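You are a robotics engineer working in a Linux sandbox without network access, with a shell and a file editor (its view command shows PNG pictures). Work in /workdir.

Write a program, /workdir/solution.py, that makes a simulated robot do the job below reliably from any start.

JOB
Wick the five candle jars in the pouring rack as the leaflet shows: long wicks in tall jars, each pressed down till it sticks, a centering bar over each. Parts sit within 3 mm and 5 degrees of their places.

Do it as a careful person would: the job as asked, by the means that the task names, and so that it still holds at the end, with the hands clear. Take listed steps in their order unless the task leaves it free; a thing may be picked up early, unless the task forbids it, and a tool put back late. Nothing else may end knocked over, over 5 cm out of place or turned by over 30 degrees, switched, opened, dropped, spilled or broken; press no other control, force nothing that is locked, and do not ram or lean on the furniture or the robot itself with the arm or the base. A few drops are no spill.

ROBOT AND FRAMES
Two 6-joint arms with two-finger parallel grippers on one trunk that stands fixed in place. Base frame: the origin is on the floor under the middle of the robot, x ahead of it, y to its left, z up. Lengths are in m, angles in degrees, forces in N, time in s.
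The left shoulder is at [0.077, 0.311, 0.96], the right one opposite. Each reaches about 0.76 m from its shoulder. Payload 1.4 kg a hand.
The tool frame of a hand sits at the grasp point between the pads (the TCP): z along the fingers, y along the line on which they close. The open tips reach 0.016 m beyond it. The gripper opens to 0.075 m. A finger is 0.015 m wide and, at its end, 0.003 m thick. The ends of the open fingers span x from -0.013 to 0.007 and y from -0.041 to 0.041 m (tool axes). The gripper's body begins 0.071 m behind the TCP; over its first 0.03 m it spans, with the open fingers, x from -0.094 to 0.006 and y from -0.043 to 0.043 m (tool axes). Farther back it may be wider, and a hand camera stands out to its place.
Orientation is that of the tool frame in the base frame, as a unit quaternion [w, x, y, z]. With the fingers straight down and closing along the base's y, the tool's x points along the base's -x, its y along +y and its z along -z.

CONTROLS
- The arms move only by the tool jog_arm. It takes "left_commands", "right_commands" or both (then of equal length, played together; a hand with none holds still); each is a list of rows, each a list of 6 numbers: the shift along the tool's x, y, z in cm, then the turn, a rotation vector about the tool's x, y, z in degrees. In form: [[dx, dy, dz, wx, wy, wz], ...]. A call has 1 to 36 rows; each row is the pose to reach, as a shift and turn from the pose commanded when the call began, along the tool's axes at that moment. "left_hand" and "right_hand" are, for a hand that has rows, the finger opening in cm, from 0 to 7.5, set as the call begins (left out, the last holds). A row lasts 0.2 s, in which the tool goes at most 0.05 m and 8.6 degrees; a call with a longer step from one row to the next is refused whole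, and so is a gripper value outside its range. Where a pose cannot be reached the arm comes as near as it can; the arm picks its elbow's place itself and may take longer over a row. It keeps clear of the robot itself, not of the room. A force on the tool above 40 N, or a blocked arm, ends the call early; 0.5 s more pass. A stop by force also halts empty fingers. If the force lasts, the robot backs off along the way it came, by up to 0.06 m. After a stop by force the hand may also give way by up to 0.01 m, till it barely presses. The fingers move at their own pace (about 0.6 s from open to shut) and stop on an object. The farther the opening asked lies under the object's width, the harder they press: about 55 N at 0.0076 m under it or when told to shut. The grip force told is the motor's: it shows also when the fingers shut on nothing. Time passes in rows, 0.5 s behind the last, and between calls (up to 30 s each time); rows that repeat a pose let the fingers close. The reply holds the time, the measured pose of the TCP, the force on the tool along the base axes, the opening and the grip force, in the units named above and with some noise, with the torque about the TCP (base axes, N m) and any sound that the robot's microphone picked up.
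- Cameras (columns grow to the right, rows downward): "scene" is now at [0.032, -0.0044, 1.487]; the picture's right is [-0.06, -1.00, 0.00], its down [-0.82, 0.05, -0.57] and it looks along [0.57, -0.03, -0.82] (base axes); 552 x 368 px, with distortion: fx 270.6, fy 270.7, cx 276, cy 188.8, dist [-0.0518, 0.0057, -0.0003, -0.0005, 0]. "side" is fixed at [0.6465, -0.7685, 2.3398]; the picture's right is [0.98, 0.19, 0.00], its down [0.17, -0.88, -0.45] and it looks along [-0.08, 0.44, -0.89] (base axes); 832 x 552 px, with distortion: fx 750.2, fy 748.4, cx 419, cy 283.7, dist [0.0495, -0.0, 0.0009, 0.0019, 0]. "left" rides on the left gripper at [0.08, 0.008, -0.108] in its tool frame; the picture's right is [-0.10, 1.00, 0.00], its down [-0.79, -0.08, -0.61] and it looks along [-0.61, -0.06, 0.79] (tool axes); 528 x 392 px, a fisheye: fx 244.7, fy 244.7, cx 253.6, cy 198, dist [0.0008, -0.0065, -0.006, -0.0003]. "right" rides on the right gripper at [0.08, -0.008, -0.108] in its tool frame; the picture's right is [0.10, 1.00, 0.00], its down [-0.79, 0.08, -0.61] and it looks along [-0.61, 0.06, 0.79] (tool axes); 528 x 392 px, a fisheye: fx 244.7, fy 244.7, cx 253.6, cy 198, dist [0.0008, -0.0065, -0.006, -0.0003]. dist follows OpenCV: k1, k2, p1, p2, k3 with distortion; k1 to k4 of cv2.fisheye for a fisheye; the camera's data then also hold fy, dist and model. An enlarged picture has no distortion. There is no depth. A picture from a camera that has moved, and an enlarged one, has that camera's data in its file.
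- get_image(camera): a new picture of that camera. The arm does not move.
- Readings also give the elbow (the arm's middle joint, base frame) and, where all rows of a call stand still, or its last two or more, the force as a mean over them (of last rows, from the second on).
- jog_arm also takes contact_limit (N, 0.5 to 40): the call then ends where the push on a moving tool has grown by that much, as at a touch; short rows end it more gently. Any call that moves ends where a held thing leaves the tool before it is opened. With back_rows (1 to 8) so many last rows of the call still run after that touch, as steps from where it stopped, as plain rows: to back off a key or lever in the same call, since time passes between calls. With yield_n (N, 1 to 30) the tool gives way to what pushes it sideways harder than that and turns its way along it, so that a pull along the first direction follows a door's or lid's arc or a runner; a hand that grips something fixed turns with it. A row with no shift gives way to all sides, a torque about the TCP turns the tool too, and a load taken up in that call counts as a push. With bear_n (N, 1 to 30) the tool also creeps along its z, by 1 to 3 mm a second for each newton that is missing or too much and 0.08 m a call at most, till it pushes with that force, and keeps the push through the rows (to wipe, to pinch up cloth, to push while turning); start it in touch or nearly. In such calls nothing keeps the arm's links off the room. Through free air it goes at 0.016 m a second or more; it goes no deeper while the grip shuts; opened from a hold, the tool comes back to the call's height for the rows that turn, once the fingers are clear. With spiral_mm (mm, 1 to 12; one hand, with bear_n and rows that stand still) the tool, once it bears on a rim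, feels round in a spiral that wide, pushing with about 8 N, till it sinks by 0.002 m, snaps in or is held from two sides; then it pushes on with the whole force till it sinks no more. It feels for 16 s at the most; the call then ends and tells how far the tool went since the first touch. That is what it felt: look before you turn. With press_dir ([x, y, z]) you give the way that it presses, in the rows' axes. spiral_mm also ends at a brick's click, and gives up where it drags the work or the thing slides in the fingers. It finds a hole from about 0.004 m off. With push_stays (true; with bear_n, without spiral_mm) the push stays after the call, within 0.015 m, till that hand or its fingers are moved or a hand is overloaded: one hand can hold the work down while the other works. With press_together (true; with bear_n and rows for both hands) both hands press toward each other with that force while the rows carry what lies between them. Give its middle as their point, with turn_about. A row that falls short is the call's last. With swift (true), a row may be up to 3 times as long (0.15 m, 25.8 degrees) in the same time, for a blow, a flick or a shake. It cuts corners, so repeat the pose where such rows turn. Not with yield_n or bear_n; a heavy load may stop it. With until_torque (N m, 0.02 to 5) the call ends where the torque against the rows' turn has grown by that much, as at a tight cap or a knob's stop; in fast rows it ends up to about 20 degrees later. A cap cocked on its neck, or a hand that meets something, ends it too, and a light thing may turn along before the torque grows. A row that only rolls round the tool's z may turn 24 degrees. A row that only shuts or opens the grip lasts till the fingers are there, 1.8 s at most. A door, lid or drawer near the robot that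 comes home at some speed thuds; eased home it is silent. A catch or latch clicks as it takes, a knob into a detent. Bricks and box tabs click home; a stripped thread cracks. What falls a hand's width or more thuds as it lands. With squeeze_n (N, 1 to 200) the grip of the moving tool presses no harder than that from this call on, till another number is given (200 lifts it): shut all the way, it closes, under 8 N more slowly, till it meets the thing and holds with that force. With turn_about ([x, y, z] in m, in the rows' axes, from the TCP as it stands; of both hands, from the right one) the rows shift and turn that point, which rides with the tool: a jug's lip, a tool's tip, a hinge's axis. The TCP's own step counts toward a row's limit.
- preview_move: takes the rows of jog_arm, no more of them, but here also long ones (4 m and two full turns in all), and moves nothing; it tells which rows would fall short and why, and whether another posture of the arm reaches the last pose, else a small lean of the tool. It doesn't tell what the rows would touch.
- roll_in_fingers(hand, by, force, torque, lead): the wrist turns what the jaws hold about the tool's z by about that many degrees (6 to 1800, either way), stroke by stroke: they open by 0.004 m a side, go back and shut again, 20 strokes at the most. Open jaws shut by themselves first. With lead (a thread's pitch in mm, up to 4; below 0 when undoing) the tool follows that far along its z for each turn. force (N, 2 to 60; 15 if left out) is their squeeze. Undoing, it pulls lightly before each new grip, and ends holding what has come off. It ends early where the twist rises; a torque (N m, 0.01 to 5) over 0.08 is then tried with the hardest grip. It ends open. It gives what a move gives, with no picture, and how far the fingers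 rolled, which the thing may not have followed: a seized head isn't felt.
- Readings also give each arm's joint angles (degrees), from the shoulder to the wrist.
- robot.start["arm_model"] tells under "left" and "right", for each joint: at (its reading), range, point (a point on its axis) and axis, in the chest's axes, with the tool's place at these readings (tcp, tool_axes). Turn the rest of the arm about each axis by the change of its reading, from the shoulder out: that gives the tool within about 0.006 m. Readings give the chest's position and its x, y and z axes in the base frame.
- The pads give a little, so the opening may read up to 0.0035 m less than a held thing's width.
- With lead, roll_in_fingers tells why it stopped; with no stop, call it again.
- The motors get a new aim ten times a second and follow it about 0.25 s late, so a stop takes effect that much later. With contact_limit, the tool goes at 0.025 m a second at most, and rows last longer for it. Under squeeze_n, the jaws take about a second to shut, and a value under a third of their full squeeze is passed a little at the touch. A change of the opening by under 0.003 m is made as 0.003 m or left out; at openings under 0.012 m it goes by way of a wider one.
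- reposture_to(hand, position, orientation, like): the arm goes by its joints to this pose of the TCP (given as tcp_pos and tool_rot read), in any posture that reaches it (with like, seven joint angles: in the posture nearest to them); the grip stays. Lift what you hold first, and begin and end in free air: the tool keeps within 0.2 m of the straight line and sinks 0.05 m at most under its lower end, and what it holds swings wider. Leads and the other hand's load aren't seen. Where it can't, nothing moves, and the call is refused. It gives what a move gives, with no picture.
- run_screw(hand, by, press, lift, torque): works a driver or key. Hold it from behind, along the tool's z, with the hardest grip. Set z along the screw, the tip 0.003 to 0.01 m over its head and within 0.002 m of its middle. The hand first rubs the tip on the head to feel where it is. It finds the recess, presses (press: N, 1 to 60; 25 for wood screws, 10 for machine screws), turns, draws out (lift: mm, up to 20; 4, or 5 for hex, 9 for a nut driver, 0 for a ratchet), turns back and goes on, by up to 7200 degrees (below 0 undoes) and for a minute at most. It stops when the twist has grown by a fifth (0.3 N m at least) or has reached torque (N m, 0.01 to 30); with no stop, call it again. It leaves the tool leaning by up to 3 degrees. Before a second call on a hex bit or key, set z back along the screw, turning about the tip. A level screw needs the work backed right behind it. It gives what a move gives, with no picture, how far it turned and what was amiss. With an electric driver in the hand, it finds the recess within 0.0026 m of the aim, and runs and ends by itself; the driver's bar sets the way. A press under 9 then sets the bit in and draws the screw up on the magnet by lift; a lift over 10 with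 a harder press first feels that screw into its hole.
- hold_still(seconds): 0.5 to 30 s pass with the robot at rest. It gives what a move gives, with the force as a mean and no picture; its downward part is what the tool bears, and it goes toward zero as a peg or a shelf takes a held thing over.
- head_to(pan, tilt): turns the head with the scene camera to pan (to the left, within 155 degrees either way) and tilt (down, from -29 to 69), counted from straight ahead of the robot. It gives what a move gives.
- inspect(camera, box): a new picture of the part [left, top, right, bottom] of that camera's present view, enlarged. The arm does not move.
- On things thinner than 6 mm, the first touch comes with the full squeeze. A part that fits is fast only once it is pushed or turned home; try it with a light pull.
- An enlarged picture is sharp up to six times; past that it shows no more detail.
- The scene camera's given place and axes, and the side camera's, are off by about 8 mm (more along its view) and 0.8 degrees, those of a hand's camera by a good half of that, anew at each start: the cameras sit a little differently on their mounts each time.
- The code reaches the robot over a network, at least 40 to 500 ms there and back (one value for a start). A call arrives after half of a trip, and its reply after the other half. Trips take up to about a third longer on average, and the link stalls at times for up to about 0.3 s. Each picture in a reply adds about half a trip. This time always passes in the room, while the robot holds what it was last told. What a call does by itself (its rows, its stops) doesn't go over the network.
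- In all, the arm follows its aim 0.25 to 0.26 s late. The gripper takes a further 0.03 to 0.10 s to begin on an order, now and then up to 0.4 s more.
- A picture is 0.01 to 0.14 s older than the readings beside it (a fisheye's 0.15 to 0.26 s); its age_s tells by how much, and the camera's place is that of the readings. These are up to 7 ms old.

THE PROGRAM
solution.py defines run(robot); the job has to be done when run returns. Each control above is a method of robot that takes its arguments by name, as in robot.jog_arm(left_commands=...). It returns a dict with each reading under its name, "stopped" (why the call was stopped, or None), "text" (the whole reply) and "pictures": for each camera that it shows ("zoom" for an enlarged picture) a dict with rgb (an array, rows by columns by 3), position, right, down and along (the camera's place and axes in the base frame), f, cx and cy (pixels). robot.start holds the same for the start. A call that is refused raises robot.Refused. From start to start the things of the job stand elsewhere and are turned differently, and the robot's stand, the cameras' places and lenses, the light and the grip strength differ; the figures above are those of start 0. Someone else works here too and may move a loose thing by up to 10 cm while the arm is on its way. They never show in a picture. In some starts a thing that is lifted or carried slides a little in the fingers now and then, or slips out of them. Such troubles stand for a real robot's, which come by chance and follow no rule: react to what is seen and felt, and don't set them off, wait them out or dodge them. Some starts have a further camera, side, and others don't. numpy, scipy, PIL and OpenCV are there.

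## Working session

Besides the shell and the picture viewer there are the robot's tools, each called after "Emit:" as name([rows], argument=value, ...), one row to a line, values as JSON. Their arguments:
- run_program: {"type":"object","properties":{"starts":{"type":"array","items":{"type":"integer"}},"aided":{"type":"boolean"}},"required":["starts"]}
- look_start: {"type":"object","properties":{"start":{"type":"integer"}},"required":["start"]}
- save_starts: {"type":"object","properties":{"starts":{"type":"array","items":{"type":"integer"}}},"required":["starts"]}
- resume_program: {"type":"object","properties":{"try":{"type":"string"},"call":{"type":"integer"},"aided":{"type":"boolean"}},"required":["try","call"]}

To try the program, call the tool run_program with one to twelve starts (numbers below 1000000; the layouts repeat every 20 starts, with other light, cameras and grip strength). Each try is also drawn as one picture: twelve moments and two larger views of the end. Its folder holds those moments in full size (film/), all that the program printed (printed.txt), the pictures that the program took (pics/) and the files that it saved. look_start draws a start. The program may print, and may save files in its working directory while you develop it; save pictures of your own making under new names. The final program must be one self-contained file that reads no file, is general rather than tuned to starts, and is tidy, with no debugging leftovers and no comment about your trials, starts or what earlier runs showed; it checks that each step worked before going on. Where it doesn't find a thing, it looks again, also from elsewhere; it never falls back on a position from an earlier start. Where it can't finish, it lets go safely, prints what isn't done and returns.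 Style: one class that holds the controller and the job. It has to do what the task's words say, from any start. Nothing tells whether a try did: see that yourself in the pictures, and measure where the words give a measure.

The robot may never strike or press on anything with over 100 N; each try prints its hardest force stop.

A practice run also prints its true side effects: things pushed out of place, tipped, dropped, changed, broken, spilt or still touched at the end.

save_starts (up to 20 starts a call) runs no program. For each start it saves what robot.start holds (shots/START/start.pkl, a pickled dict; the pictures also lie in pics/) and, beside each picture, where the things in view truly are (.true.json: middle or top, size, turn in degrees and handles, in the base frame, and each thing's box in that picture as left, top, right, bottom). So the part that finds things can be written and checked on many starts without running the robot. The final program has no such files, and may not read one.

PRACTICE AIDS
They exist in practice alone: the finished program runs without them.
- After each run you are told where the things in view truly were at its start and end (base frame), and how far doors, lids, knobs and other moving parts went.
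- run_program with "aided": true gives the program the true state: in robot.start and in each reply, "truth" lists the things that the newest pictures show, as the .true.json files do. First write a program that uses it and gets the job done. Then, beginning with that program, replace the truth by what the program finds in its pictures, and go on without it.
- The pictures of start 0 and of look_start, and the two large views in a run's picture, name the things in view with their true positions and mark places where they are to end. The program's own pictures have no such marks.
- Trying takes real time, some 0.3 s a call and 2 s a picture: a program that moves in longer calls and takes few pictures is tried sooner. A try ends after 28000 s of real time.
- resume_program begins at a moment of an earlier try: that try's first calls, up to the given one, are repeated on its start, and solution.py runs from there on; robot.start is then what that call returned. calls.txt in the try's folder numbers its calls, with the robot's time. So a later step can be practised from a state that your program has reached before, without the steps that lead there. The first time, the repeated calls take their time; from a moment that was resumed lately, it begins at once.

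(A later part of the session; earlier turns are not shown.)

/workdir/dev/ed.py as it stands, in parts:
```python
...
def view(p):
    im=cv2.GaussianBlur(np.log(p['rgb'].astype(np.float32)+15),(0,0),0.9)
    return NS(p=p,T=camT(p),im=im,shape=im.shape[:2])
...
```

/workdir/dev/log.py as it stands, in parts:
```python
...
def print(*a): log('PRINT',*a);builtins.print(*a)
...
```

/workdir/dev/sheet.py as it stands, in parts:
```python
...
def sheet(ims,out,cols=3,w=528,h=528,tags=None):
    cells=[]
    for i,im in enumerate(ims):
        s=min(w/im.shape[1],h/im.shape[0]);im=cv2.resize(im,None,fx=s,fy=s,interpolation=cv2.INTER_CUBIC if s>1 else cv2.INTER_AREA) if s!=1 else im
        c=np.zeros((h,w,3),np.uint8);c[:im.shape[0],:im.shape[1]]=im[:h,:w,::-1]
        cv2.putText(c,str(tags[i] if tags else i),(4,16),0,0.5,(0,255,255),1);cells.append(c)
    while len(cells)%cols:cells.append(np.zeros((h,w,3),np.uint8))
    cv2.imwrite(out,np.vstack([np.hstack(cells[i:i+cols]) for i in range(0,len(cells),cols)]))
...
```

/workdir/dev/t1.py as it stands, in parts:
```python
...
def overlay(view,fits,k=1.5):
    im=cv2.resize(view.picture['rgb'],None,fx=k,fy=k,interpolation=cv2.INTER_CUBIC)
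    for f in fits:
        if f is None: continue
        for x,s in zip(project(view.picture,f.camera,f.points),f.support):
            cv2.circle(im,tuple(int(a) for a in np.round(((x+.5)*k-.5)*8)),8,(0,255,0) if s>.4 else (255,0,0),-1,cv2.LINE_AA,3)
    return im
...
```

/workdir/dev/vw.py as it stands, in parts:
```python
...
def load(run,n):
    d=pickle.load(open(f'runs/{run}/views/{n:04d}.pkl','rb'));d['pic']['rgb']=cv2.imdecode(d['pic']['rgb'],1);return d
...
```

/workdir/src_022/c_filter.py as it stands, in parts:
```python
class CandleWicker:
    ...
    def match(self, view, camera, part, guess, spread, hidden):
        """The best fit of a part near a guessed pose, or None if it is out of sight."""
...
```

View /workdir/v/a.png

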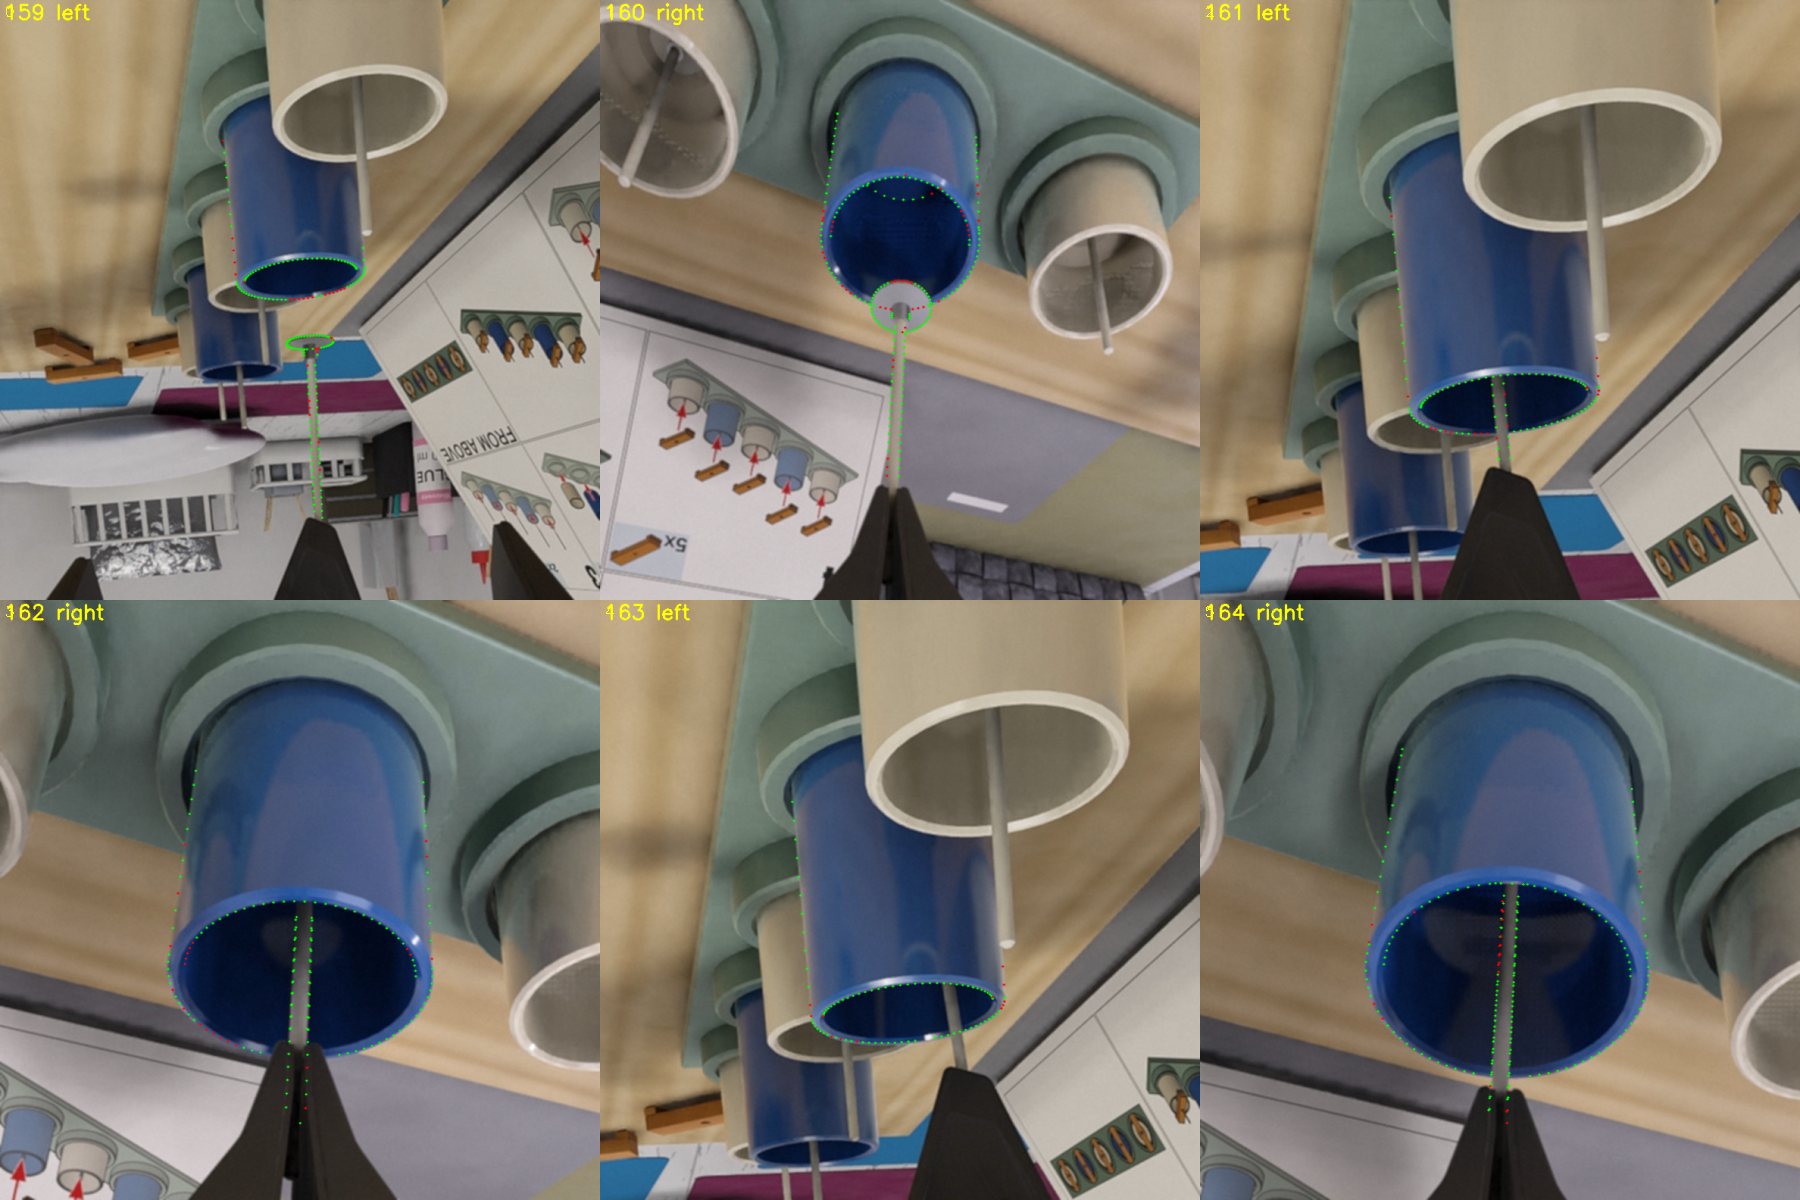

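```bash
cd /workdir; cat > dev/t60.py <<'E'
import re,glob,numpy as np
rows=[]
for f in sorted(glob.glob('runs/0[12][0-9]_start*/out.txt')):
    if f[5:8]<'017':continue
    held=None;view=None
    for i,l in enumerate(open(f)):
        m=re.match(r'  INSERT (\w+)',l)
        if m:held=m[1]
        if l.startswith('FILL') or 'RELEASE' in l or l.startswith('FAILURE'):held=None
        m=re.match(r'\s+view (\d+) (\w+)',l)
        if m:view=(int(m[1]),m[2])
        m=re.match(r'\s+(\w+) wick: (\w+) (.*) d \((.*)\) \((.*)\) now',l)
        if m and held and view[1]==held:
            fits=re.findall(r'q([\d.]+)/s(\d+)/v([\d.]+)',m[3])
            if fits and float(fits[0][2])<0.5:
                d=np.array(m[4].split(),float);r=np.array(m[5].split(),float)
                rows.append((f[5:-8],view[0],m[1],m[2],m[3],np.linalg.norm(d),np.linalg.norm(r[:2]),float(fits[0][0]),float(fits[0][2])))
print(len(rows))
q=np.array([r[7] for r in rows]);print(np.percentile(q,[1,5,10,25,50,75]));print(np.percentile([r[8] for r in rows],[1,5,10,25,50,75,90,99]))
print(np.percentile([r[6] for r in rows],[50,75,90,95,99]))
for r in rows:
    if r[6]>1.0 or r[3]=='False':print(r[:5],round(r[5],1),round(r[6],1))
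E
python dev/t60.py; sed -n 150,317p src/c_filter.py
```

```text
1287
[0.52  0.623 0.68  0.75  0.86  0.92 ]
[0.14 0.18 0.19 0.25 0.38 0.44 0.47 0.49]
[0.         0.2        0.53851648 0.77519067 1.62526291]
('017_start18', 159, 'tall', 'True', 'q0.96/s2/v0.46') 0.0 1.8
('017_start20', 153, 'tall', 'True', 'q0.92/s5/v0.41') 0.2 1.4
('017_start50', 198, 'short', 'False', 'q0.18/s4/v0.45 q0.45/s33/v0.33') 0.0 0.0
('018_start122', 130, 'short', 'True', 'q0.91/s0/v0.49') 0.4 1.0
('018_start164', 178, 'tall', 'True', 'q0.66/s2/v0.19 q0.77/s8/v0.32') 4.2 5.6
('018_start227', 225, 'tall', 'True', 'q0.48/s2/v0.35 q0.73/s9/v0.35') 0.4 3.5
('018_start248', 289, 'tall', 'True', 'q0.51/s1/v0.30 q0.74/s8/v0.32') 0.5 3.5
('018_start316', 154, 'short', 'True', 'q0.96/s1/v0.43') 0.5 1.8
('019_start495', 145, 'short', 'True', 'q0.97/s2/v0.47') 1.1 1.0
('019_start538', 165, 'short', 'True', 'q0.96/s2/v0.27') 0.1 1.3
('019_start561', 135, 'short', 'True', 'q0.96/s1/v0.24') 0.5 1.2
('019_start561', 162, 'tall', 'True', 'q0.67/s2/v0.21 q0.88/s7/v0.32') 3.7 5.0
('020_start861', 172, 'tall', 'True', 'q0.60/s2/v0.18 q0.77/s9/v0.28') 3.8 4.5
('021_start1033', 141, 'short', 'True', 'q0.93/s1/v0.45') 0.3 1.0
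('021_start642', 159, 'short', 'False', 'q0.35/s2/v0.28 q0.35/s7/v0.39') 0.0 0.0
('021_start918', 124, 'short', 'True', 'q0.93/s2/v0.43') 0.2 1.1
('021_start943', 173, 'short', 'True', 'q0.90/s15/v0.44 q0.90/s1/v0.44') 1.5 1.1
('021_start964', 123, 'short', 'True', 'q0.92/s1/v0.48') 0.3 1.1
('021_start964', 218, 'tall', 'True', 'q0.54/s1/v0.33 q0.68/s6/v0.38') 0.3 1.6
('021_start971', 147, 'short', 'True', 'q0.93/s1/v0.46') 0.8 1.1
('023_start1122', 162, 'tall', 'True', 'q0.66/s2/v0.18 q0.86/s8/v0.28') 3.8 5.4
('023_start1122', 190, 'tall', 'True', 'q0.57/s1/v0.19 q0.77/s10/v0.37') 4.5 6.0
('023_start1122', 200, 'tall', 'True', 'q0.55/s2/v0.16 q0.76/s11/v0.34') 10.8 1.2
('023_start1344', 296, 'tall', 'True', 'q0.52/s1/v0.32 q0.73/s7/v0.35') 0.4 3.4
('023_start1365', 232, 'tall', 'True', 'q0.68/s2/v0.21 q0.79/s7/v0.30') 3.5 4.1
('023_start1365', 295, 'tall', 'True', 'q0.54/s2/v0.30 q0.80/s7/v0.37') 0.3 2.7
('023_start1390', 317, 'short', 'False', 'q0.21/s5/v0.44 q0.29/s14/v0.35') 0.0 0.0
('023_start1456', 189, 'short', 'False', 'q0.34/s31/v0.16 q0.45/s23/v0.17') 0.0 0.0
('023_start1478', 184, 'short', 'True', 'q0.93/s1/v0.39') 0.3 1.1
('023_start1478', 196, 'short', 'True', 'q0.96/s1/v0.27') 0.2 1.0
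('023_start1478', 233, 'tall', 'True', 'q0.52/s1/v0.16 q0.84/s12/v0.27') 4.7 7.2
        travel = np.linalg.norm(change[:3]) + 0.2 * np.linalg.norm(change[3:])
        arm.reading = reading
        if travel > 0.3 * MM:
            kept, states = np.exp(-0.02 - travel / 0.2), arm.states[PLAY]
            self.state[states] *= kept
            self.covariance[states] *= kept
            self.covariance[:, states] *= kept
            self.covariance[states, states] += (1 - kept ** 2) * PLAY_SPREAD ** 2

    # ------------------------------------------------------------ seeing

    def new_view(self, hand, picture):
        self.note_motion(hand, camera_pose(picture) @ inverse(self.arms[hand].mount))
        image = cv2.GaussianBlur(np.log(picture["rgb"].astype(np.float32) + 20), (0, 0), 0.8)
        steps = np.linalg.norm(np.diff(image[::3], axis=1), axis=2)
        grain = max(0.008, 2.5 * float(np.percentile(steps, 40)))
        cord = np.ones((int(picture["f"] / 70) * 2 + 3,) * 2)
        ridges = cv2.dilate(cv2.morphologyEx(image[..., 2], cv2.MORPH_TOPHAT, cord), np.ones((3, 3)))
        return SimpleNamespace(hand=hand, picture=picture, image=image, grain=grain, maps={}, ridges=ridges,
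                               warmth=image[..., 0] - image[..., 2], free=np.ones(image.shape[:2], np.float32))

    def look(self, hand, points):
        """A picture from a hand, enlarged to show the given world points."""
        time.sleep(self.unrest)
        self.unrest = 0
        lens = self.arms[hand].lens
        pixels = project(lens, self.camera(hand)[0], points)
        low = np.array([lens["cx"], lens["cy"]]) - LENS_FIELD
        high = np.minimum(low + 2 * LENS_FIELD, picture_size(lens) - 1)
        pixels = np.clip(pixels, low, high)
        half = np.maximum(np.ptp(pixels, axis=0) / 2 + 8, 40)
        middle = np.clip((pixels.min(0) + pixels.max(0)) / 2, low + 40, high - 40)
        box = np.r_[np.maximum(middle - half, low), np.minimum(middle + half, high)]
        reply = self.robot.inspect(camera=hand, box=[int(side) for side in box])
        return self.new_view(hand, reply["pictures"]["zoom"])

    def screens(self, but=None):
        """A test for which world points are hidden from an eye by the robot or known parts."""
        hands = [(inverse(self.where(hand)), hand_solids(self.arms[hand].opening, camera=False))
                 for hand in HANDS]
        others = [(part, self.where(part)) for part in self.parts if part is not but]

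        def hidden(eye, points):
            result = hidden_by_stand(eye, points)
            for into, solids in hands:
                local_eye, local = carry(into, eye), carry(into, points)
                for (_, planes), shift in solids:
                    result |= hidden_by_solid(local_eye - shift, local - shift, planes, 0.8 * MM)
            rays = unit(points - eye)
            for part, pose in others:
                offset = carry(pose, UP * part.height / 2) - eye
                if part.kind in ("rack", "board") or np.linalg.norm(np.cross(rays, offset), axis=1).min() < 0.05:
                    into = inverse(pose)
                    result |= hidden_by_part(part, carry(into, eye), carry(into, points), own=False)
            return result
        return hidden

    def seen_edges(self, view, camera, part, pose, hidden):
        """The part's visible edge points: their places, pixels, normals and edge numbers, and
        their share of all that face the camera."""
        eye = carry(inverse(pose), camera[:3, 3])
        points, facing = outline(part.edges, eye)
        if part.kind != "fingers":
            facing &= ~hidden_by_part(part, eye, points, own=True)
        points, tangents = carry(pose, points[facing]), part.edges[facing, 3:6] @ pose[:3, :3].T
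        pixels = project(view.picture, camera, points)
        along = project(view.picture, camera, points + 1e-4 * tangents) - pixels
        shown = in_picture(view.picture, pixels)
        if hidden is not None and shown.any():
            shown[shown] = ~hidden(camera[:3, 3], points[shown])
        return SimpleNamespace(points=points[shown], pixels=pixels[shown], share=shown.mean(),
                               normals=unit(along[shown, ::-1] * [1, -1]),
                               numbers=part.edges[facing, -1][shown].astype(int))

    def pixel_slopes(self, view, camera, pose, points):
        """How the points' pixels move with a twist of the part."""
        pixels = project(view.picture, camera, points)
        by_shift = np.stack([project(view.picture, camera, points + 1e-5 * axis) - pixels
                             for axis in np.eye(3)], axis=2) / 1e-5
        return np.concatenate([by_shift, np.cross((points - pose[:3, 3])[:, None], by_shift)], axis=2)

    def refine(self, view, camera, part, pose, expected, spread, reach, hidden):
        """Fit a part's edges from a pose that is within `reach` pixels of the truth."""
        prior = np.linalg.inv(spread)
        for trials, reach in ((40, reach), (12, min(reach, 4)), (1, 2)):
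            seen = self.seen_edges(view, camera, part, pose, hidden)
            count = len(seen.points)
            if count < 15:
                return None
            slopes = np.einsum("ni,nij->nj", seen.normals, self.pixel_slopes(view, camera, pose, seen.points))
            scale = np.linalg.norm(slopes[:, :3], axis=1)
            noise = np.hypot(0.25, 0.08 * MM * scale) * np.sqrt(max(count / 25, 1))
            width = float(np.clip(0.2 * MM * np.median(scale), 0.7, 1.6))
            scatter = np.linalg.inv(prior + 15 * slopes.T @ slopes / count / reach ** 2)
            starts = self.random.normal(size=(trials, 6)) @ np.linalg.cholesky(scatter).T
            starts[0] = 0
            widths = [w for w in (reach / 3, reach / 5) if w > width] + [width]
            twist, target, support = settle(edge_peaks(view, seen.pixels, seen.normals, int(reach) + 3),
                                            slopes, noise, prior, twist_between(pose, expected), starts, widths)
            pose = nudged(pose, twist)
        # Besides the noise of its points, each edge as a whole may lie a little off the model.
        weights = np.sqrt(support) / noise
        bias = np.eye(seen.numbers.max() + 1)[seen.numbers] * (weights * np.hypot(0.2, 0.15 * MM * scale))[:, None]
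        sizes = (bias ** 2).sum(0)
        rows = np.c_[slopes, target - slopes @ twist] * weights[:, None]
        rows -= bias @ (((1 - (1 + sizes) ** -0.5) / np.maximum(sizes, 1e-12))[:, None] * (bias.T @ rows))
        left, values, right = np.linalg.svd(rows[:, :6], full_matrices=False)
        strain, swatch = twist_between(expected, pose), swatch_of(part, pose)
        if hidden is not None:
            swatch = swatch[in_picture(view.picture, project(view.picture, camera, swatch))
                            & ~hidden(camera[:3, 3], swatch)]
        return SimpleNamespace(pose=pose, camera=camera, quality=support.mean(), share=seen.share,
                               strain=strain @ prior @ strain, weights=values[:, None] * right,
                               error=left.T @ rows[:, 6], points=seen.points, support=support, part=part,
                               expected=expected, spread=spread, swatch=swatch, normals=seen.normals)

    def match(self, view, camera, part, guess, spread, hidden):
        """The best fit of a part near a guessed pose, or None if it is out of sight."""
        points = self.seen_edges(view, camera, part, guess, None).points
        if len(points) < 15:
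            return None
        moves = self.pixel_slopes(view, camera, guess, points[::4])
        mean = moves.mean(0)
        shift_spread = mean @ spread @ mean.T
        by_shift = spread @ mean.T @ np.linalg.inv(shift_spread)
        rest = spread - by_shift @ mean @ spread
        reach = 3 * np.sqrt(np.linalg.eigvalsh(shift_spread)[-1])
        warp = 2.5 * np.sqrt(np.einsum("nij,jk,nik->n", moves, rest, moves).mean())
        if max(reach, warp) < 8:
            return self.refine(view, camera, part, guess, guess, spread, max(reach, warp, 4), hidden)
        size = np.ptp(project(view.picture, camera, points), axis=0).max()
        shrink, trials = int(np.clip(max(reach / 25, size / 130), 1, 6)), []
        for number in range(int(np.clip((warp / shrink) ** 2, 1, 80))):
            twist = self.random.multivariate_normal(np.zeros(6), rest, check_valid="ignore")
            pose = nudged(guess, twist) if number else guess
            seen = self.seen_edges(view, camera, part, pose, hidden)
            if len(seen.pixels) >= 15:
                score, shift = best_shift(view, seen, reach, shrink)
                trials.append((score, nudged(pose, by_shift @ shift)))
        fits = [self.refine(view, camera, part, pose, guess, spread,
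                            np.clip(warp, 2 + shrink, 4 + 2.5 * shrink), hidden)
                for _, pose in sorted(trials, key=lambda trial: -trial[0])[:4]]
        return max(filter(None, fits), key=lambda fit: fit.quality - 0.004 * fit.strain, default=None)

    def misfit(self, hand, item, fit):
        """How a fit differs from the filter's estimate: errors of unit spread and their slopes."""
        camera, pose, slopes = self.relative(hand, item)
        weights = fit.weights @ twice(fit.camera[:3, :3] @ camera[:3, :3].T)
        seen = camera @ inverse(fit.camera) @ fit.pose
        return weights @ twist_between(pose, seen) + fit.error, weights @ slopes

    def surprise(self, hand, item, fit):
        error, slopes = self.misfit(hand, item, fit)
        return error @ np.linalg.solve(slopes @ self.covariance @ slopes.T + np.eye(6), error)

    def absorb(self, hand, item, fit):
        """Feed a fit of a part, or of the hand's own fingers, to the filter."""
        self.correct(lambda: self.misfit(hand, item, fit))

    def fit_known(self, view, item, model=None, guess=None, slack=np.diag(np.repeat([0.15 * MM, 0.15 * DEG], 3))):
        """Fit a part, or another model in its stead, where the filter expects it or else at `guess`.

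        The columns of `slack` are twists by which it may be off besides.
        """
        camera, pose, slopes = self.relative(view.hand, item)
        spread = 2 * slopes @ self.covariance @ slopes.T + slack @ slack.T
        hidden = None if item in HANDS else self.screens(but=item)
        return self.match(view, camera, model or item, pose if guess is None else guess, spread, hidden)
```

```bash
cd /workdir; export OMP_NUM_THREADS=1; grep -n "FAIR_FIT\b.*=\|SURE_FIT.*=\|^NUDGE\|^SLIDE" src/a_head.py; cat > dev/vws.py <<'E'
import sys;sys.path[:0]=['dev','.']
from vw import *
ims=[]
for a in sys.argv[1:]:
    run,n=a.split(':');d=load(run,int(n));im=overlay(SimpleNamespace(picture=d['pic']),[f for _,_,f in d['fits']],1.5)
    cv2.putText(im,f"{run} {n} {d['hand']}",(5,25),0,.8,(255,255,0),2);ims.append(im)
sheet(ims,'v/a.png',min(len(ims),3),600,600)
E
ls runs/018_start227/views | head -3; ls runs/021_start964/views | head -3;  python dev/vws.py 023_start1344:296 023_start1365:295 023_start1365:232 023_start1478:233 023_start1390:317 023_start1456:189
```

```text
53:FAIR_FIT, SURE_FIT = 0.5, 0.75          # shares of a model's edges found in a picture
54:NUDGE, SLIDE = (2.5 * MM, 3 * DEG), (6 * MM, 10 * DEG)   # how far a part may move unnoticed
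0001.pkl
0002.pkl
0003.pkl
0001.pkl
0002.pkl
0003.pkl
```

View /workdir/v/a.png

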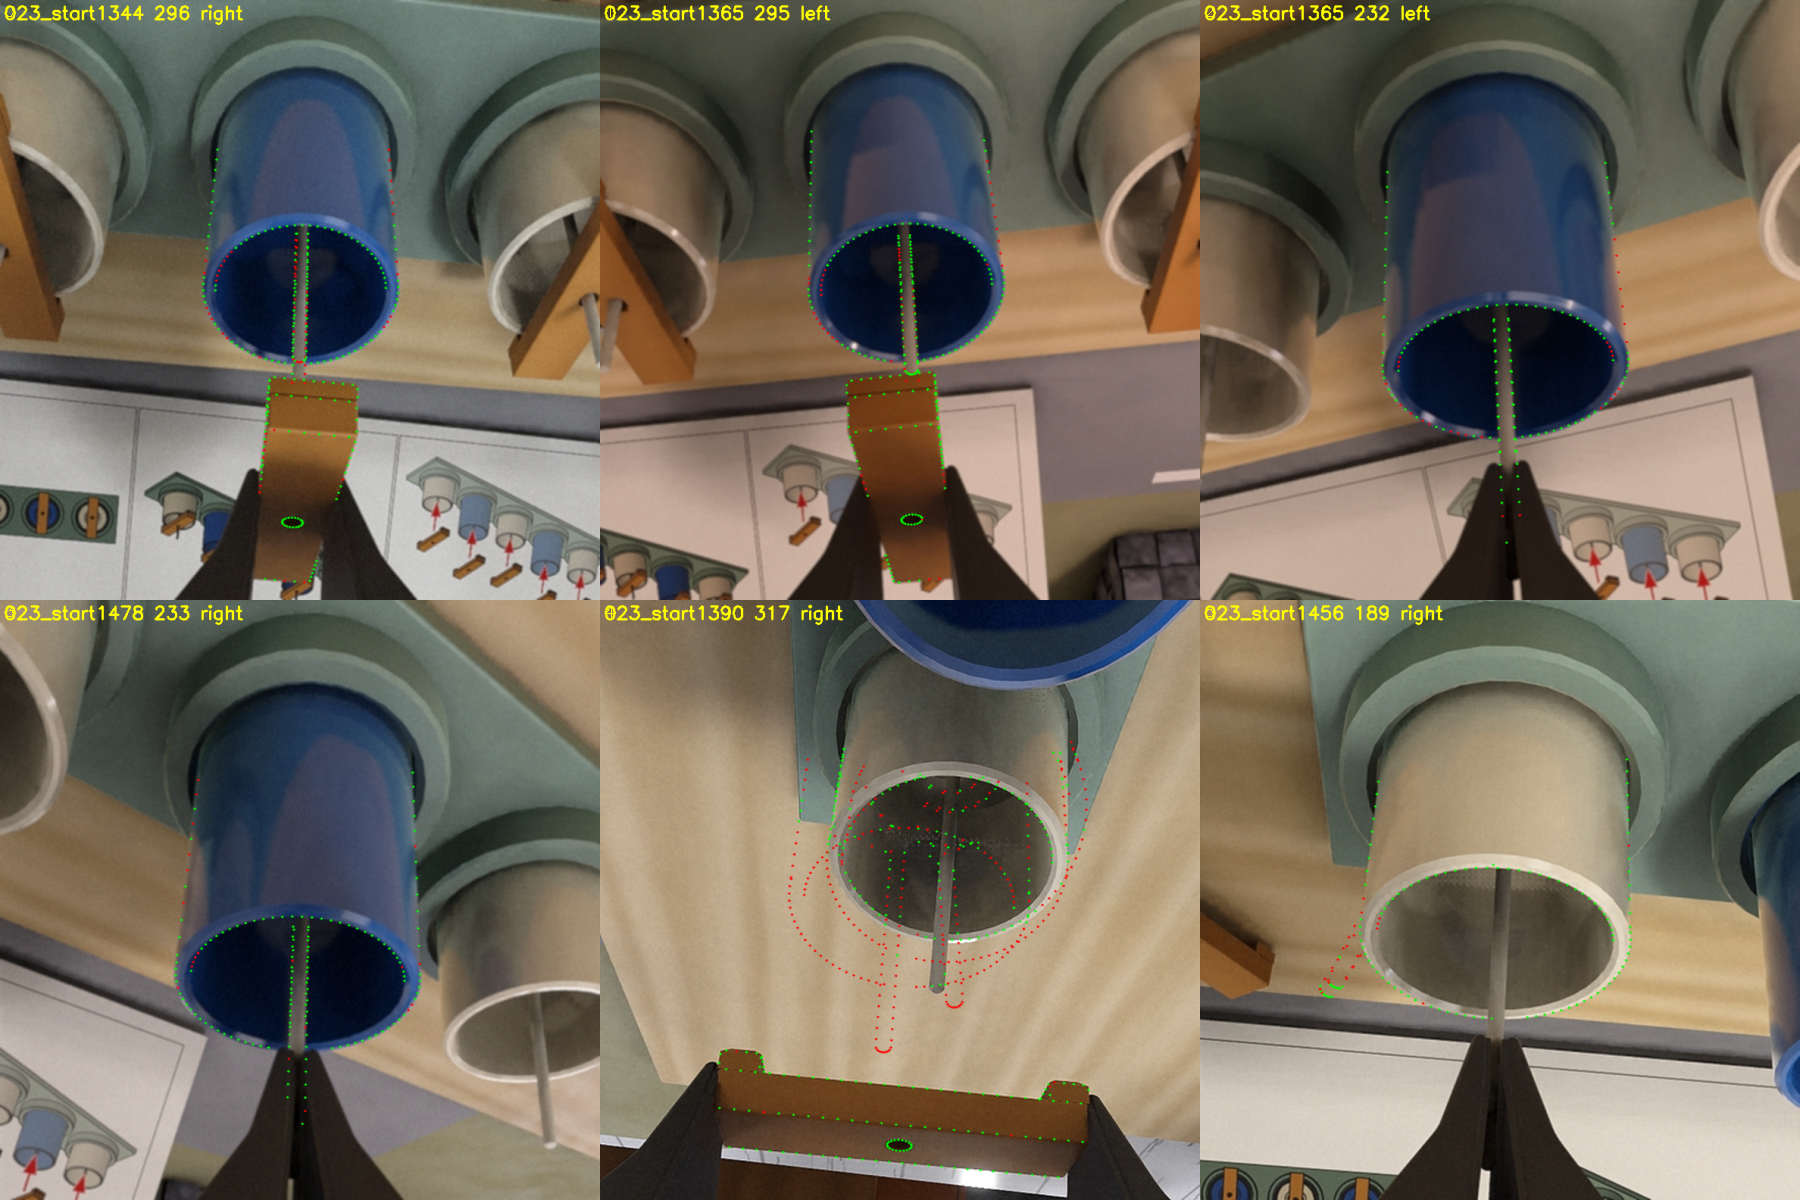

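```bash
cd /workdir; sed -n 1690,2060p runs/023_start1122/out.txt | grep -v "^    jog\|^      err\|BEAR_DOWN" | cut -c1-190
```

```text
  -> sink False risen -0.3
  RELEASE right [2419s t1140]
  BACK_OFF right [2424s t1142]
    view 180 right f988 grain 0.010 call 677
      tall wick: True q0.90/s3/v1.00 d (0.1 -1.9 0.1) (0.0 0.2 0.0) now (321.0 6.6 749.7) t0.2 y149.9
  BACK_OFF right [2426s t1144]
CHECK_STATION 3 [2428s t1146]
  CONFIRM  1 [2428s t1146]
  TRAVEL left (470.1 54.1 951.3) head-75 lean-20 side0 [2428s t1146]
  PARK right [2428s t1146]
    view 181 left f871 grain 0.021 call 681
  look_over left (492.0 1.4 757.8) 
      rack: True q0.69/s3/v0.17 q0.69/s1/v0.17 d (-0.1 -0.0 0.0) (0.0 0.0 0.1) now (491.7 -76.7 749.8) t0.1 y89.9
      tall jar: True q0.68/s2/v0.75 d (-0.4 -0.3 0.2) (0.1 -0.1 0.0) now (491.4 1.1 758.0) t0.1 y74.5
  -> confirm [ True  True]
  SITS tall jar 3 True [0.5 0.1]
  SITS tall jar 3 True [0.5 0.1]
  -> check_station True
FILL wick 3 [2435s t1154]
  PLAN right tall wick at (320.8 6.7 750.0) t0.0 y149.9 cost 0.6 width 3 tool (317.0 10.5 834.0) head-45 lean-25 side0  0s
  PICK  [2435s t1154]
  TRAVEL right (317.0 10.5 879.0) head-45 lean-25 side0 [2435s t1154]
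  PARK left [2435s t1154]
    view 182 right f1074 grain 0.009 call 684
      reconsider tall wick (320.8 6.7 750.0) t0.0 y149.9 ['64/0.90', '55/0.87']
      tall wick: True q0.90/s1/v1.00 d (-0.1 0.4 -0.0) (-0.0 -0.0 -0.0) now (320.7 7.1 750.0) t0.0 y149.9
    view 183 right f982 grain 0.009 call 687
      tall wick: True q0.92/s2/v1.00 d (0.1 0.1 -0.0) (0.0 -0.0 0.0) now (320.8 7.2 749.9) t0.0 y149.9
    view 184 right f907 grain 0.010 call 689
      tall wick: True q0.89/s2/v1.00 d (-0.1 0.1 -0.0) (0.0 0.0 0.0) now (320.7 7.3 749.9) t0.1 y149.9
  -> pick True
  INSERT right 3 [2453s t1173]
  LIFT right [2453s t1173]
    view 185 right f888 grain 0.011 call 694
      tall wick: True q0.88/s0/v0.74 d (0.2 0.1 0.2) (0.6 0.4 -0.0) now (319.4 5.4 771.4) t0.7 y149.9
  BRING tall wick rise -13.9 0.0780 [2457s t1174]
  TRAVEL right (488.5 -4.5 924.8) head60 lean-26 side0 [2457s t1174]
    view 186 right f518 grain 0.019 call 698
      tall jar: True q0.69/s3/v0.74 d (-0.0 -0.2 -0.0) (-0.1 0.1 -0.0) now (491.4 1.0 758.0) t0.1 y74.5
      tall wick: True q0.78/s14/v0.75 d (-0.1 -0.3 0.1) (1.2 -0.7 0.0) now (492.8 2.6 848.1) t1.9 y-105.3
  POST_WATCH tall wick rise 78.0 0.0600 [2469s t1183]
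    view 187 left f695 grain 0.015 call 700
      tall jar: True q0.71/s5/v0.72 d (0.1 0.0 -0.0) (0.1 -0.1 -0.0) now (491.5 1.0 757.9) t0.2 y74.5
      tall wick: True q0.79/s4/v0.77 d (-0.1 -0.2 0.1) (-0.5 0.2 -0.0) now (492.5 1.6 848.2) t1.4 y-105.3
    view 188 right f523 grain 0.019 call 701
      tall jar: True q0.67/s2/v0.75 d (-0.0 0.0 0.1) (-0.0 -0.0 0.0) now (491.5 1.0 757.9) t0.1 y74.5
      tall wick: True q0.68/s5/v0.74 q0.75/s1/v0.77 d (0.0 -0.0 -0.0) (0.0 -0.0 0.0) now (492.6 2.2 846.9) t1.4 y-105.3
  SEAT_PART tall wick rise 78.0 3 0.0030 0 [2478s t1188]
  SINK tall wick rise 78.0 0.0100 0.0100 0.0015 [2478s t1188]
  -> sink True risen 9.9
    view 189 left f1001 grain 0.015 call 711
      tall jar: True q0.81/s6/v0.70 d (-0.1 0.1 0.1) (0.0 0.1 0.0) now (491.4 1.1 758.0) t0.2 y74.5
      tall wick: None q0.69/s1/v0.13 d (0.0 0.0 0.0) (0.0 -0.0 0.0) now (491.9 1.4 773.7) t0.1 y-105.0
    view 190 right f691 grain 0.018 call 712
      tall jar: True q0.78/s1/v0.70 d (-0.0 0.0 0.0) (-0.0 -0.0 0.0) now (491.4 1.1 758.0) t0.1 y74.5
      tall wick: True q0.57/s1/v0.19 q0.77/s10/v0.37 d (-1.1 -1.9 -3.9) (5.5 -2.4 0.0) now (491.1 -0.3 769.7) t6.1 y-104.9
  SINK tall wick rise 4.7 -0.0000 0.0040 0.0012 [2497s t1202]
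  -> sink True risen 0.5
  PRESS_HOME tall wick rise -3.2 [2504s t1206]
    slid 0.0
    slid 0.4
    slid 0.5
  -> press_home None risen -0.7
  STICKS tall wick rise 0.0 3 [2568s t1224]
    view 191 left f1018 grain 0.015 call 728
      tall jar: True q0.80/s1/v0.70 d (-0.0 0.4 -0.2) (0.1 0.5 0.0) now (491.4 1.5 757.8) t0.5 y74.5
      tall wick: None q0.69/s17/v0.12 d (0.0 0.0 0.0) (-0.0 -0.0 0.0) now (495.8 3.3 770.5) t0.7 y-105.4
    view 192 right f716 grain 0.019 call 729
      tall jar: True q0.77/s4/v0.74 d (-0.6 0.6 0.6) (-0.2 -0.3 -0.0) now (490.8 2.1 758.4) t0.2 y74.5
      tall wick: True q0.81/s2/v0.38 d (-0.1 -0.2 -0.1) (-0.2 0.1 -0.0) now (495.7 3.0 769.9) t0.4 y-105.4
  SINK tall wick rise 6.1 -0.0150 0.0040 [2579s t1227]
  -> sink False risen -4.1
  REGISTER tall jar 3 [2598s t1235]
  -> sticks False risen -4.1
  -> seat_part False risen -4.1
  SEAT_PART tall wick rise 21.0 3 0.0030 1 [2603s t1237]
  SINK tall wick rise 21.0 0.0100 0.0100 0.0015 [2603s t1237]
  -> sink True risen 7.4
    view 193 left f1017 grain 0.015 call 739
      tall jar: True q0.77/s7/v0.71 d (0.3 0.5 0.2) (0.1 0.2 0.0) now (491.9 2.0 758.0) t0.3 y74.5
      tall wick: None q0.79/s23/v0.12 d (0.0 0.0 0.0) (0.0 -0.0 0.0) now (490.7 0.9 771.1) t0.5 y-105.3
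    view 194 right f750 grain 0.019 call 740
      tall jar: True q0.79/s1/v0.71 d (0.1 0.0 0.0) (0.0 -0.0 -0.0) now (492.0 2.0 758.1) t0.3 y74.5
      tall wick: True q0.82/s3/v0.37 d (-0.1 -0.2 0.0) (-0.1 0.1 0.0) now (490.7 1.0 770.8) t0.7 y-105.2
  SINK tall wick rise 8.1 -0.0000 0.0040 0.0012 [2609s t1239]
  -> sink True risen -0.7
  PRESS_HOME tall wick rise 0.1 [2614s t1244]
    slid 0.2
    slid 0.3
    slid 0.3
    slid 0.5
  -> press_home None risen -1.0
  STICKS tall wick rise 0.0 3 [2679s t1261]
    view 195 left f1016 grain 0.015 call 756
      tall jar: True q0.82/s1/v0.70 d (-0.5 -0.2 -0.4) (0.1 0.2 -0.0) now (491.5 1.9 757.7) t0.5 y74.5
      tall wick: None q0.44/s11/v0.13 d (0.0 0.0 0.0) (0.0 -0.0 0.0) now (498.8 7.3 771.9) t1.5 y-105.0
    view 196 right f678 grain 0.018 call 757
      tall jar: True q0.75/s3/v0.75 d (-0.7 0.4 0.5) (-0.2 -0.3 0.0) now (490.9 2.3 758.1) t0.2 y74.5
      tall wick: True q0.80/s4/v0.42 d (-0.2 -0.2 -0.0) (-0.2 0.2 0.0) now (498.7 6.9 771.0) t1.1 y-105.0
  SINK tall wick rise 7.1 -0.0150 0.0040 [2690s t1264]
  -> sink False risen -2.8
  REGISTER tall jar 3 [2711s t1272]
  -> sticks False risen -2.9
  -> seat_part False risen -2.9
  SEAT_PART tall wick rise 21.0 3 0.0030 2 [2716s t1274]
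  SINK tall wick rise 21.0 0.0100 0.0100 0.0015 [2716s t1274]
  -> sink True risen 10.6
    view 197 left f1000 grain 0.015 call 767
      tall jar: True q0.79/s5/v0.70 d (0.2 0.4 0.1) (0.0 0.1 -0.0) now (491.9 2.0 758.0) t0.2 y74.5
      tall wick: True q0.37/s6/v0.15 q0.84/s8/v0.13 d (-0.3 -0.4 -1.7) (-6.8 3.4 0.0) now (492.1 1.5 772.7) t7.4 y-105.0
    view 198 right f722 grain 0.018 call 768
      tall jar: True q0.75/s1/v0.73 d (-0.0 0.1 0.1) (-0.0 -0.0 -0.0) now (491.9 2.1 758.0) t0.2 y74.5
      tall wick: True q0.75/s11/v0.26 d (-0.0 -0.1 0.0) (-0.0 0.0 -0.0) now (492.4 2.1 772.2) t7.5 y-105.0
  SINK tall wick rise 8.7 -0.0000 0.0040 0.0012 [2723s t1277]
  -> sink True risen 0.7
  PRESS_HOME tall wick rise 0.2 [2728s t1282]
    slid 0.2
    slid 4.4
  -> press_home None risen 0.8
  STICKS tall wick rise 0.0 3 [2794s t1301]
    view 199 left f1043 grain 0.015 call 783
      tall jar: True q0.78/s0/v0.71 d (-0.0 0.0 0.0) (0.2 0.3 -0.0) now (491.8 2.2 758.0) t0.5 y74.5
      tall wick: None - d (0.0 0.0 0.0) (0.0 0.0 0.0) now (496.1 5.1 768.0) t0.9 y-105.1
    view 200 right f669 grain 0.018 call 784
      tall jar: True q0.76/s2/v0.69 d (-0.4 0.3 0.3) (-0.2 -0.2 0.0) now (491.5 2.5 758.3) t0.2 y74.5
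      tall wick: True q0.55/s2/v0.16 q0.76/s11/v0.34 d (0.2 -0.3 -10.8) (1.0 -0.6 0.0) now (497.1 5.3 757.2) t2.1 y-105.1
  SINK tall wick rise -6.6 -0.0150 0.0040 [2804s t1303]
  -> sink False risen -9.4
  REGISTER tall jar 3 [2820s t1310]
  -> sticks True risen -9.4
  -> seat_part True risen -9.4
    slid 8.4
  RELEASE right [2820s t1310]
  BACK_OFF right [2826s t1312]
    view 201 left f1066 grain 0.014 call 793
      tall jar: True q0.78/s3/v0.70 d (0.2 0.4 0.2) (0.1 0.1 -0.0) now (491.9 2.0 758.0) t0.2 y74.5
      tall wick: False q0.42/s1/v0.30 q0.41/s0/v0.30 q0.37/s20/v0.44 d (0.0 0.0 0.0) (-0.0 -0.0 0.0) now (495.9 5.5 762.7) t1.2 y-105.2
    view 202 right f784 grain 0.018 call 794
      tall jar: True q0.74/s2/v0.72 d (-0.1 0.0 0.1) (-0.0 -0.1 0.0) now (491.8 2.1 758.1) t0.1 y74.5
      tall wick: False q0.32/s1/v0.43 q0.50/s11/v0.34 q0.29/s11/v0.35 d (0.0 0.0 0.0) (-0.0 0.0 -0.0) now (495.9 5.5 762.6) t1.2 y-105.2
  LOSE tall wick [2832s t1313]
  FORGET tall wick [2832s t1313]
FAILURE ('wick', 3) RuntimeError('the tall wick is not as it should be') watch:2036 < insert:2209 < fill:2245 < work:2343
PRINT the tall wick is not as it should be
CHECKPOINT 794 call 794
  BACK_OFF right [2832s t1313]
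CHECK_STATION 3 [2834s t1318]
  CONFIRM  1 [2834s t1318]
  TRAVEL left (439.0 23.9 951.7) head-30 lean-20 side0 [2834s t1318]
  PARK right [2834s t1318]
    view 203 left f755 grain 0.018 call 798
  look_over left (491.8 2.1 758.1) 
      rack: True q0.66/s4/v0.29 q0.67/s1/v0.29 d (0.1 0.3 -0.0) (-0.0 0.0 0.2) now (491.8 -75.9 749.8) t0.1 y90.0
      tall jar: True q0.71/s3/v0.76 d (0.1 0.4 -0.1) (0.0 0.0 0.0) now (491.8 2.6 758.0) t0.2 y74.7
  -> confirm [ True  True]
  SITS tall jar 3 True [0.71 0.08]
  SITS tall jar 3 True [0.71 0.08]
  -> check_station True
  SEARCH_PATCH (495.9 5.5 750.0) ['tall wick'] 1 [2843s]
  TRAVEL left (400.4 90.3 974.2) head-45 lean-30 side0 [2843s t1327]
    view 204 left f280 grain 0.022 call 800
  look_over left (495.9 5.5 750.0) 
      rack: True q0.73/s1/v0.36 d (-0.0 0.1 -0.0) (-0.0 0.0 0.0) now (491.7 -76.0 749.8) t0.1 y90.1
    view 205 left f1211 grain 0.009 call 801
  SEARCH_PATCH (539.7 38.2 750.0) ['tall wick'] 1 [2853s]
  TRAVEL left (450.7 54.3 993.3) head-15 lean-20 side0 [2853s t1330]
    view 206 left f297 grain 0.014 call 803
  look_over left (539.7 38.2 750.0) 
      rack: True q0.76/s3/v0.45 d (-0.2 -0.1 -0.0) (-0.0 0.0 -0.0) now (491.5 -76.1 749.8) t0.1 y90.1
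    view 207 left f1407 grain 0.010 call 804
    view 208 left f1500 grain 0.009 call 805
  SEARCH_PATCH (309.7 36.2 750.0) ['tall wick'] 1 [2864s]
  TRAVEL left (224.6 5.7 993.3) head15 lean-20 side0 [2864s t1337]
```

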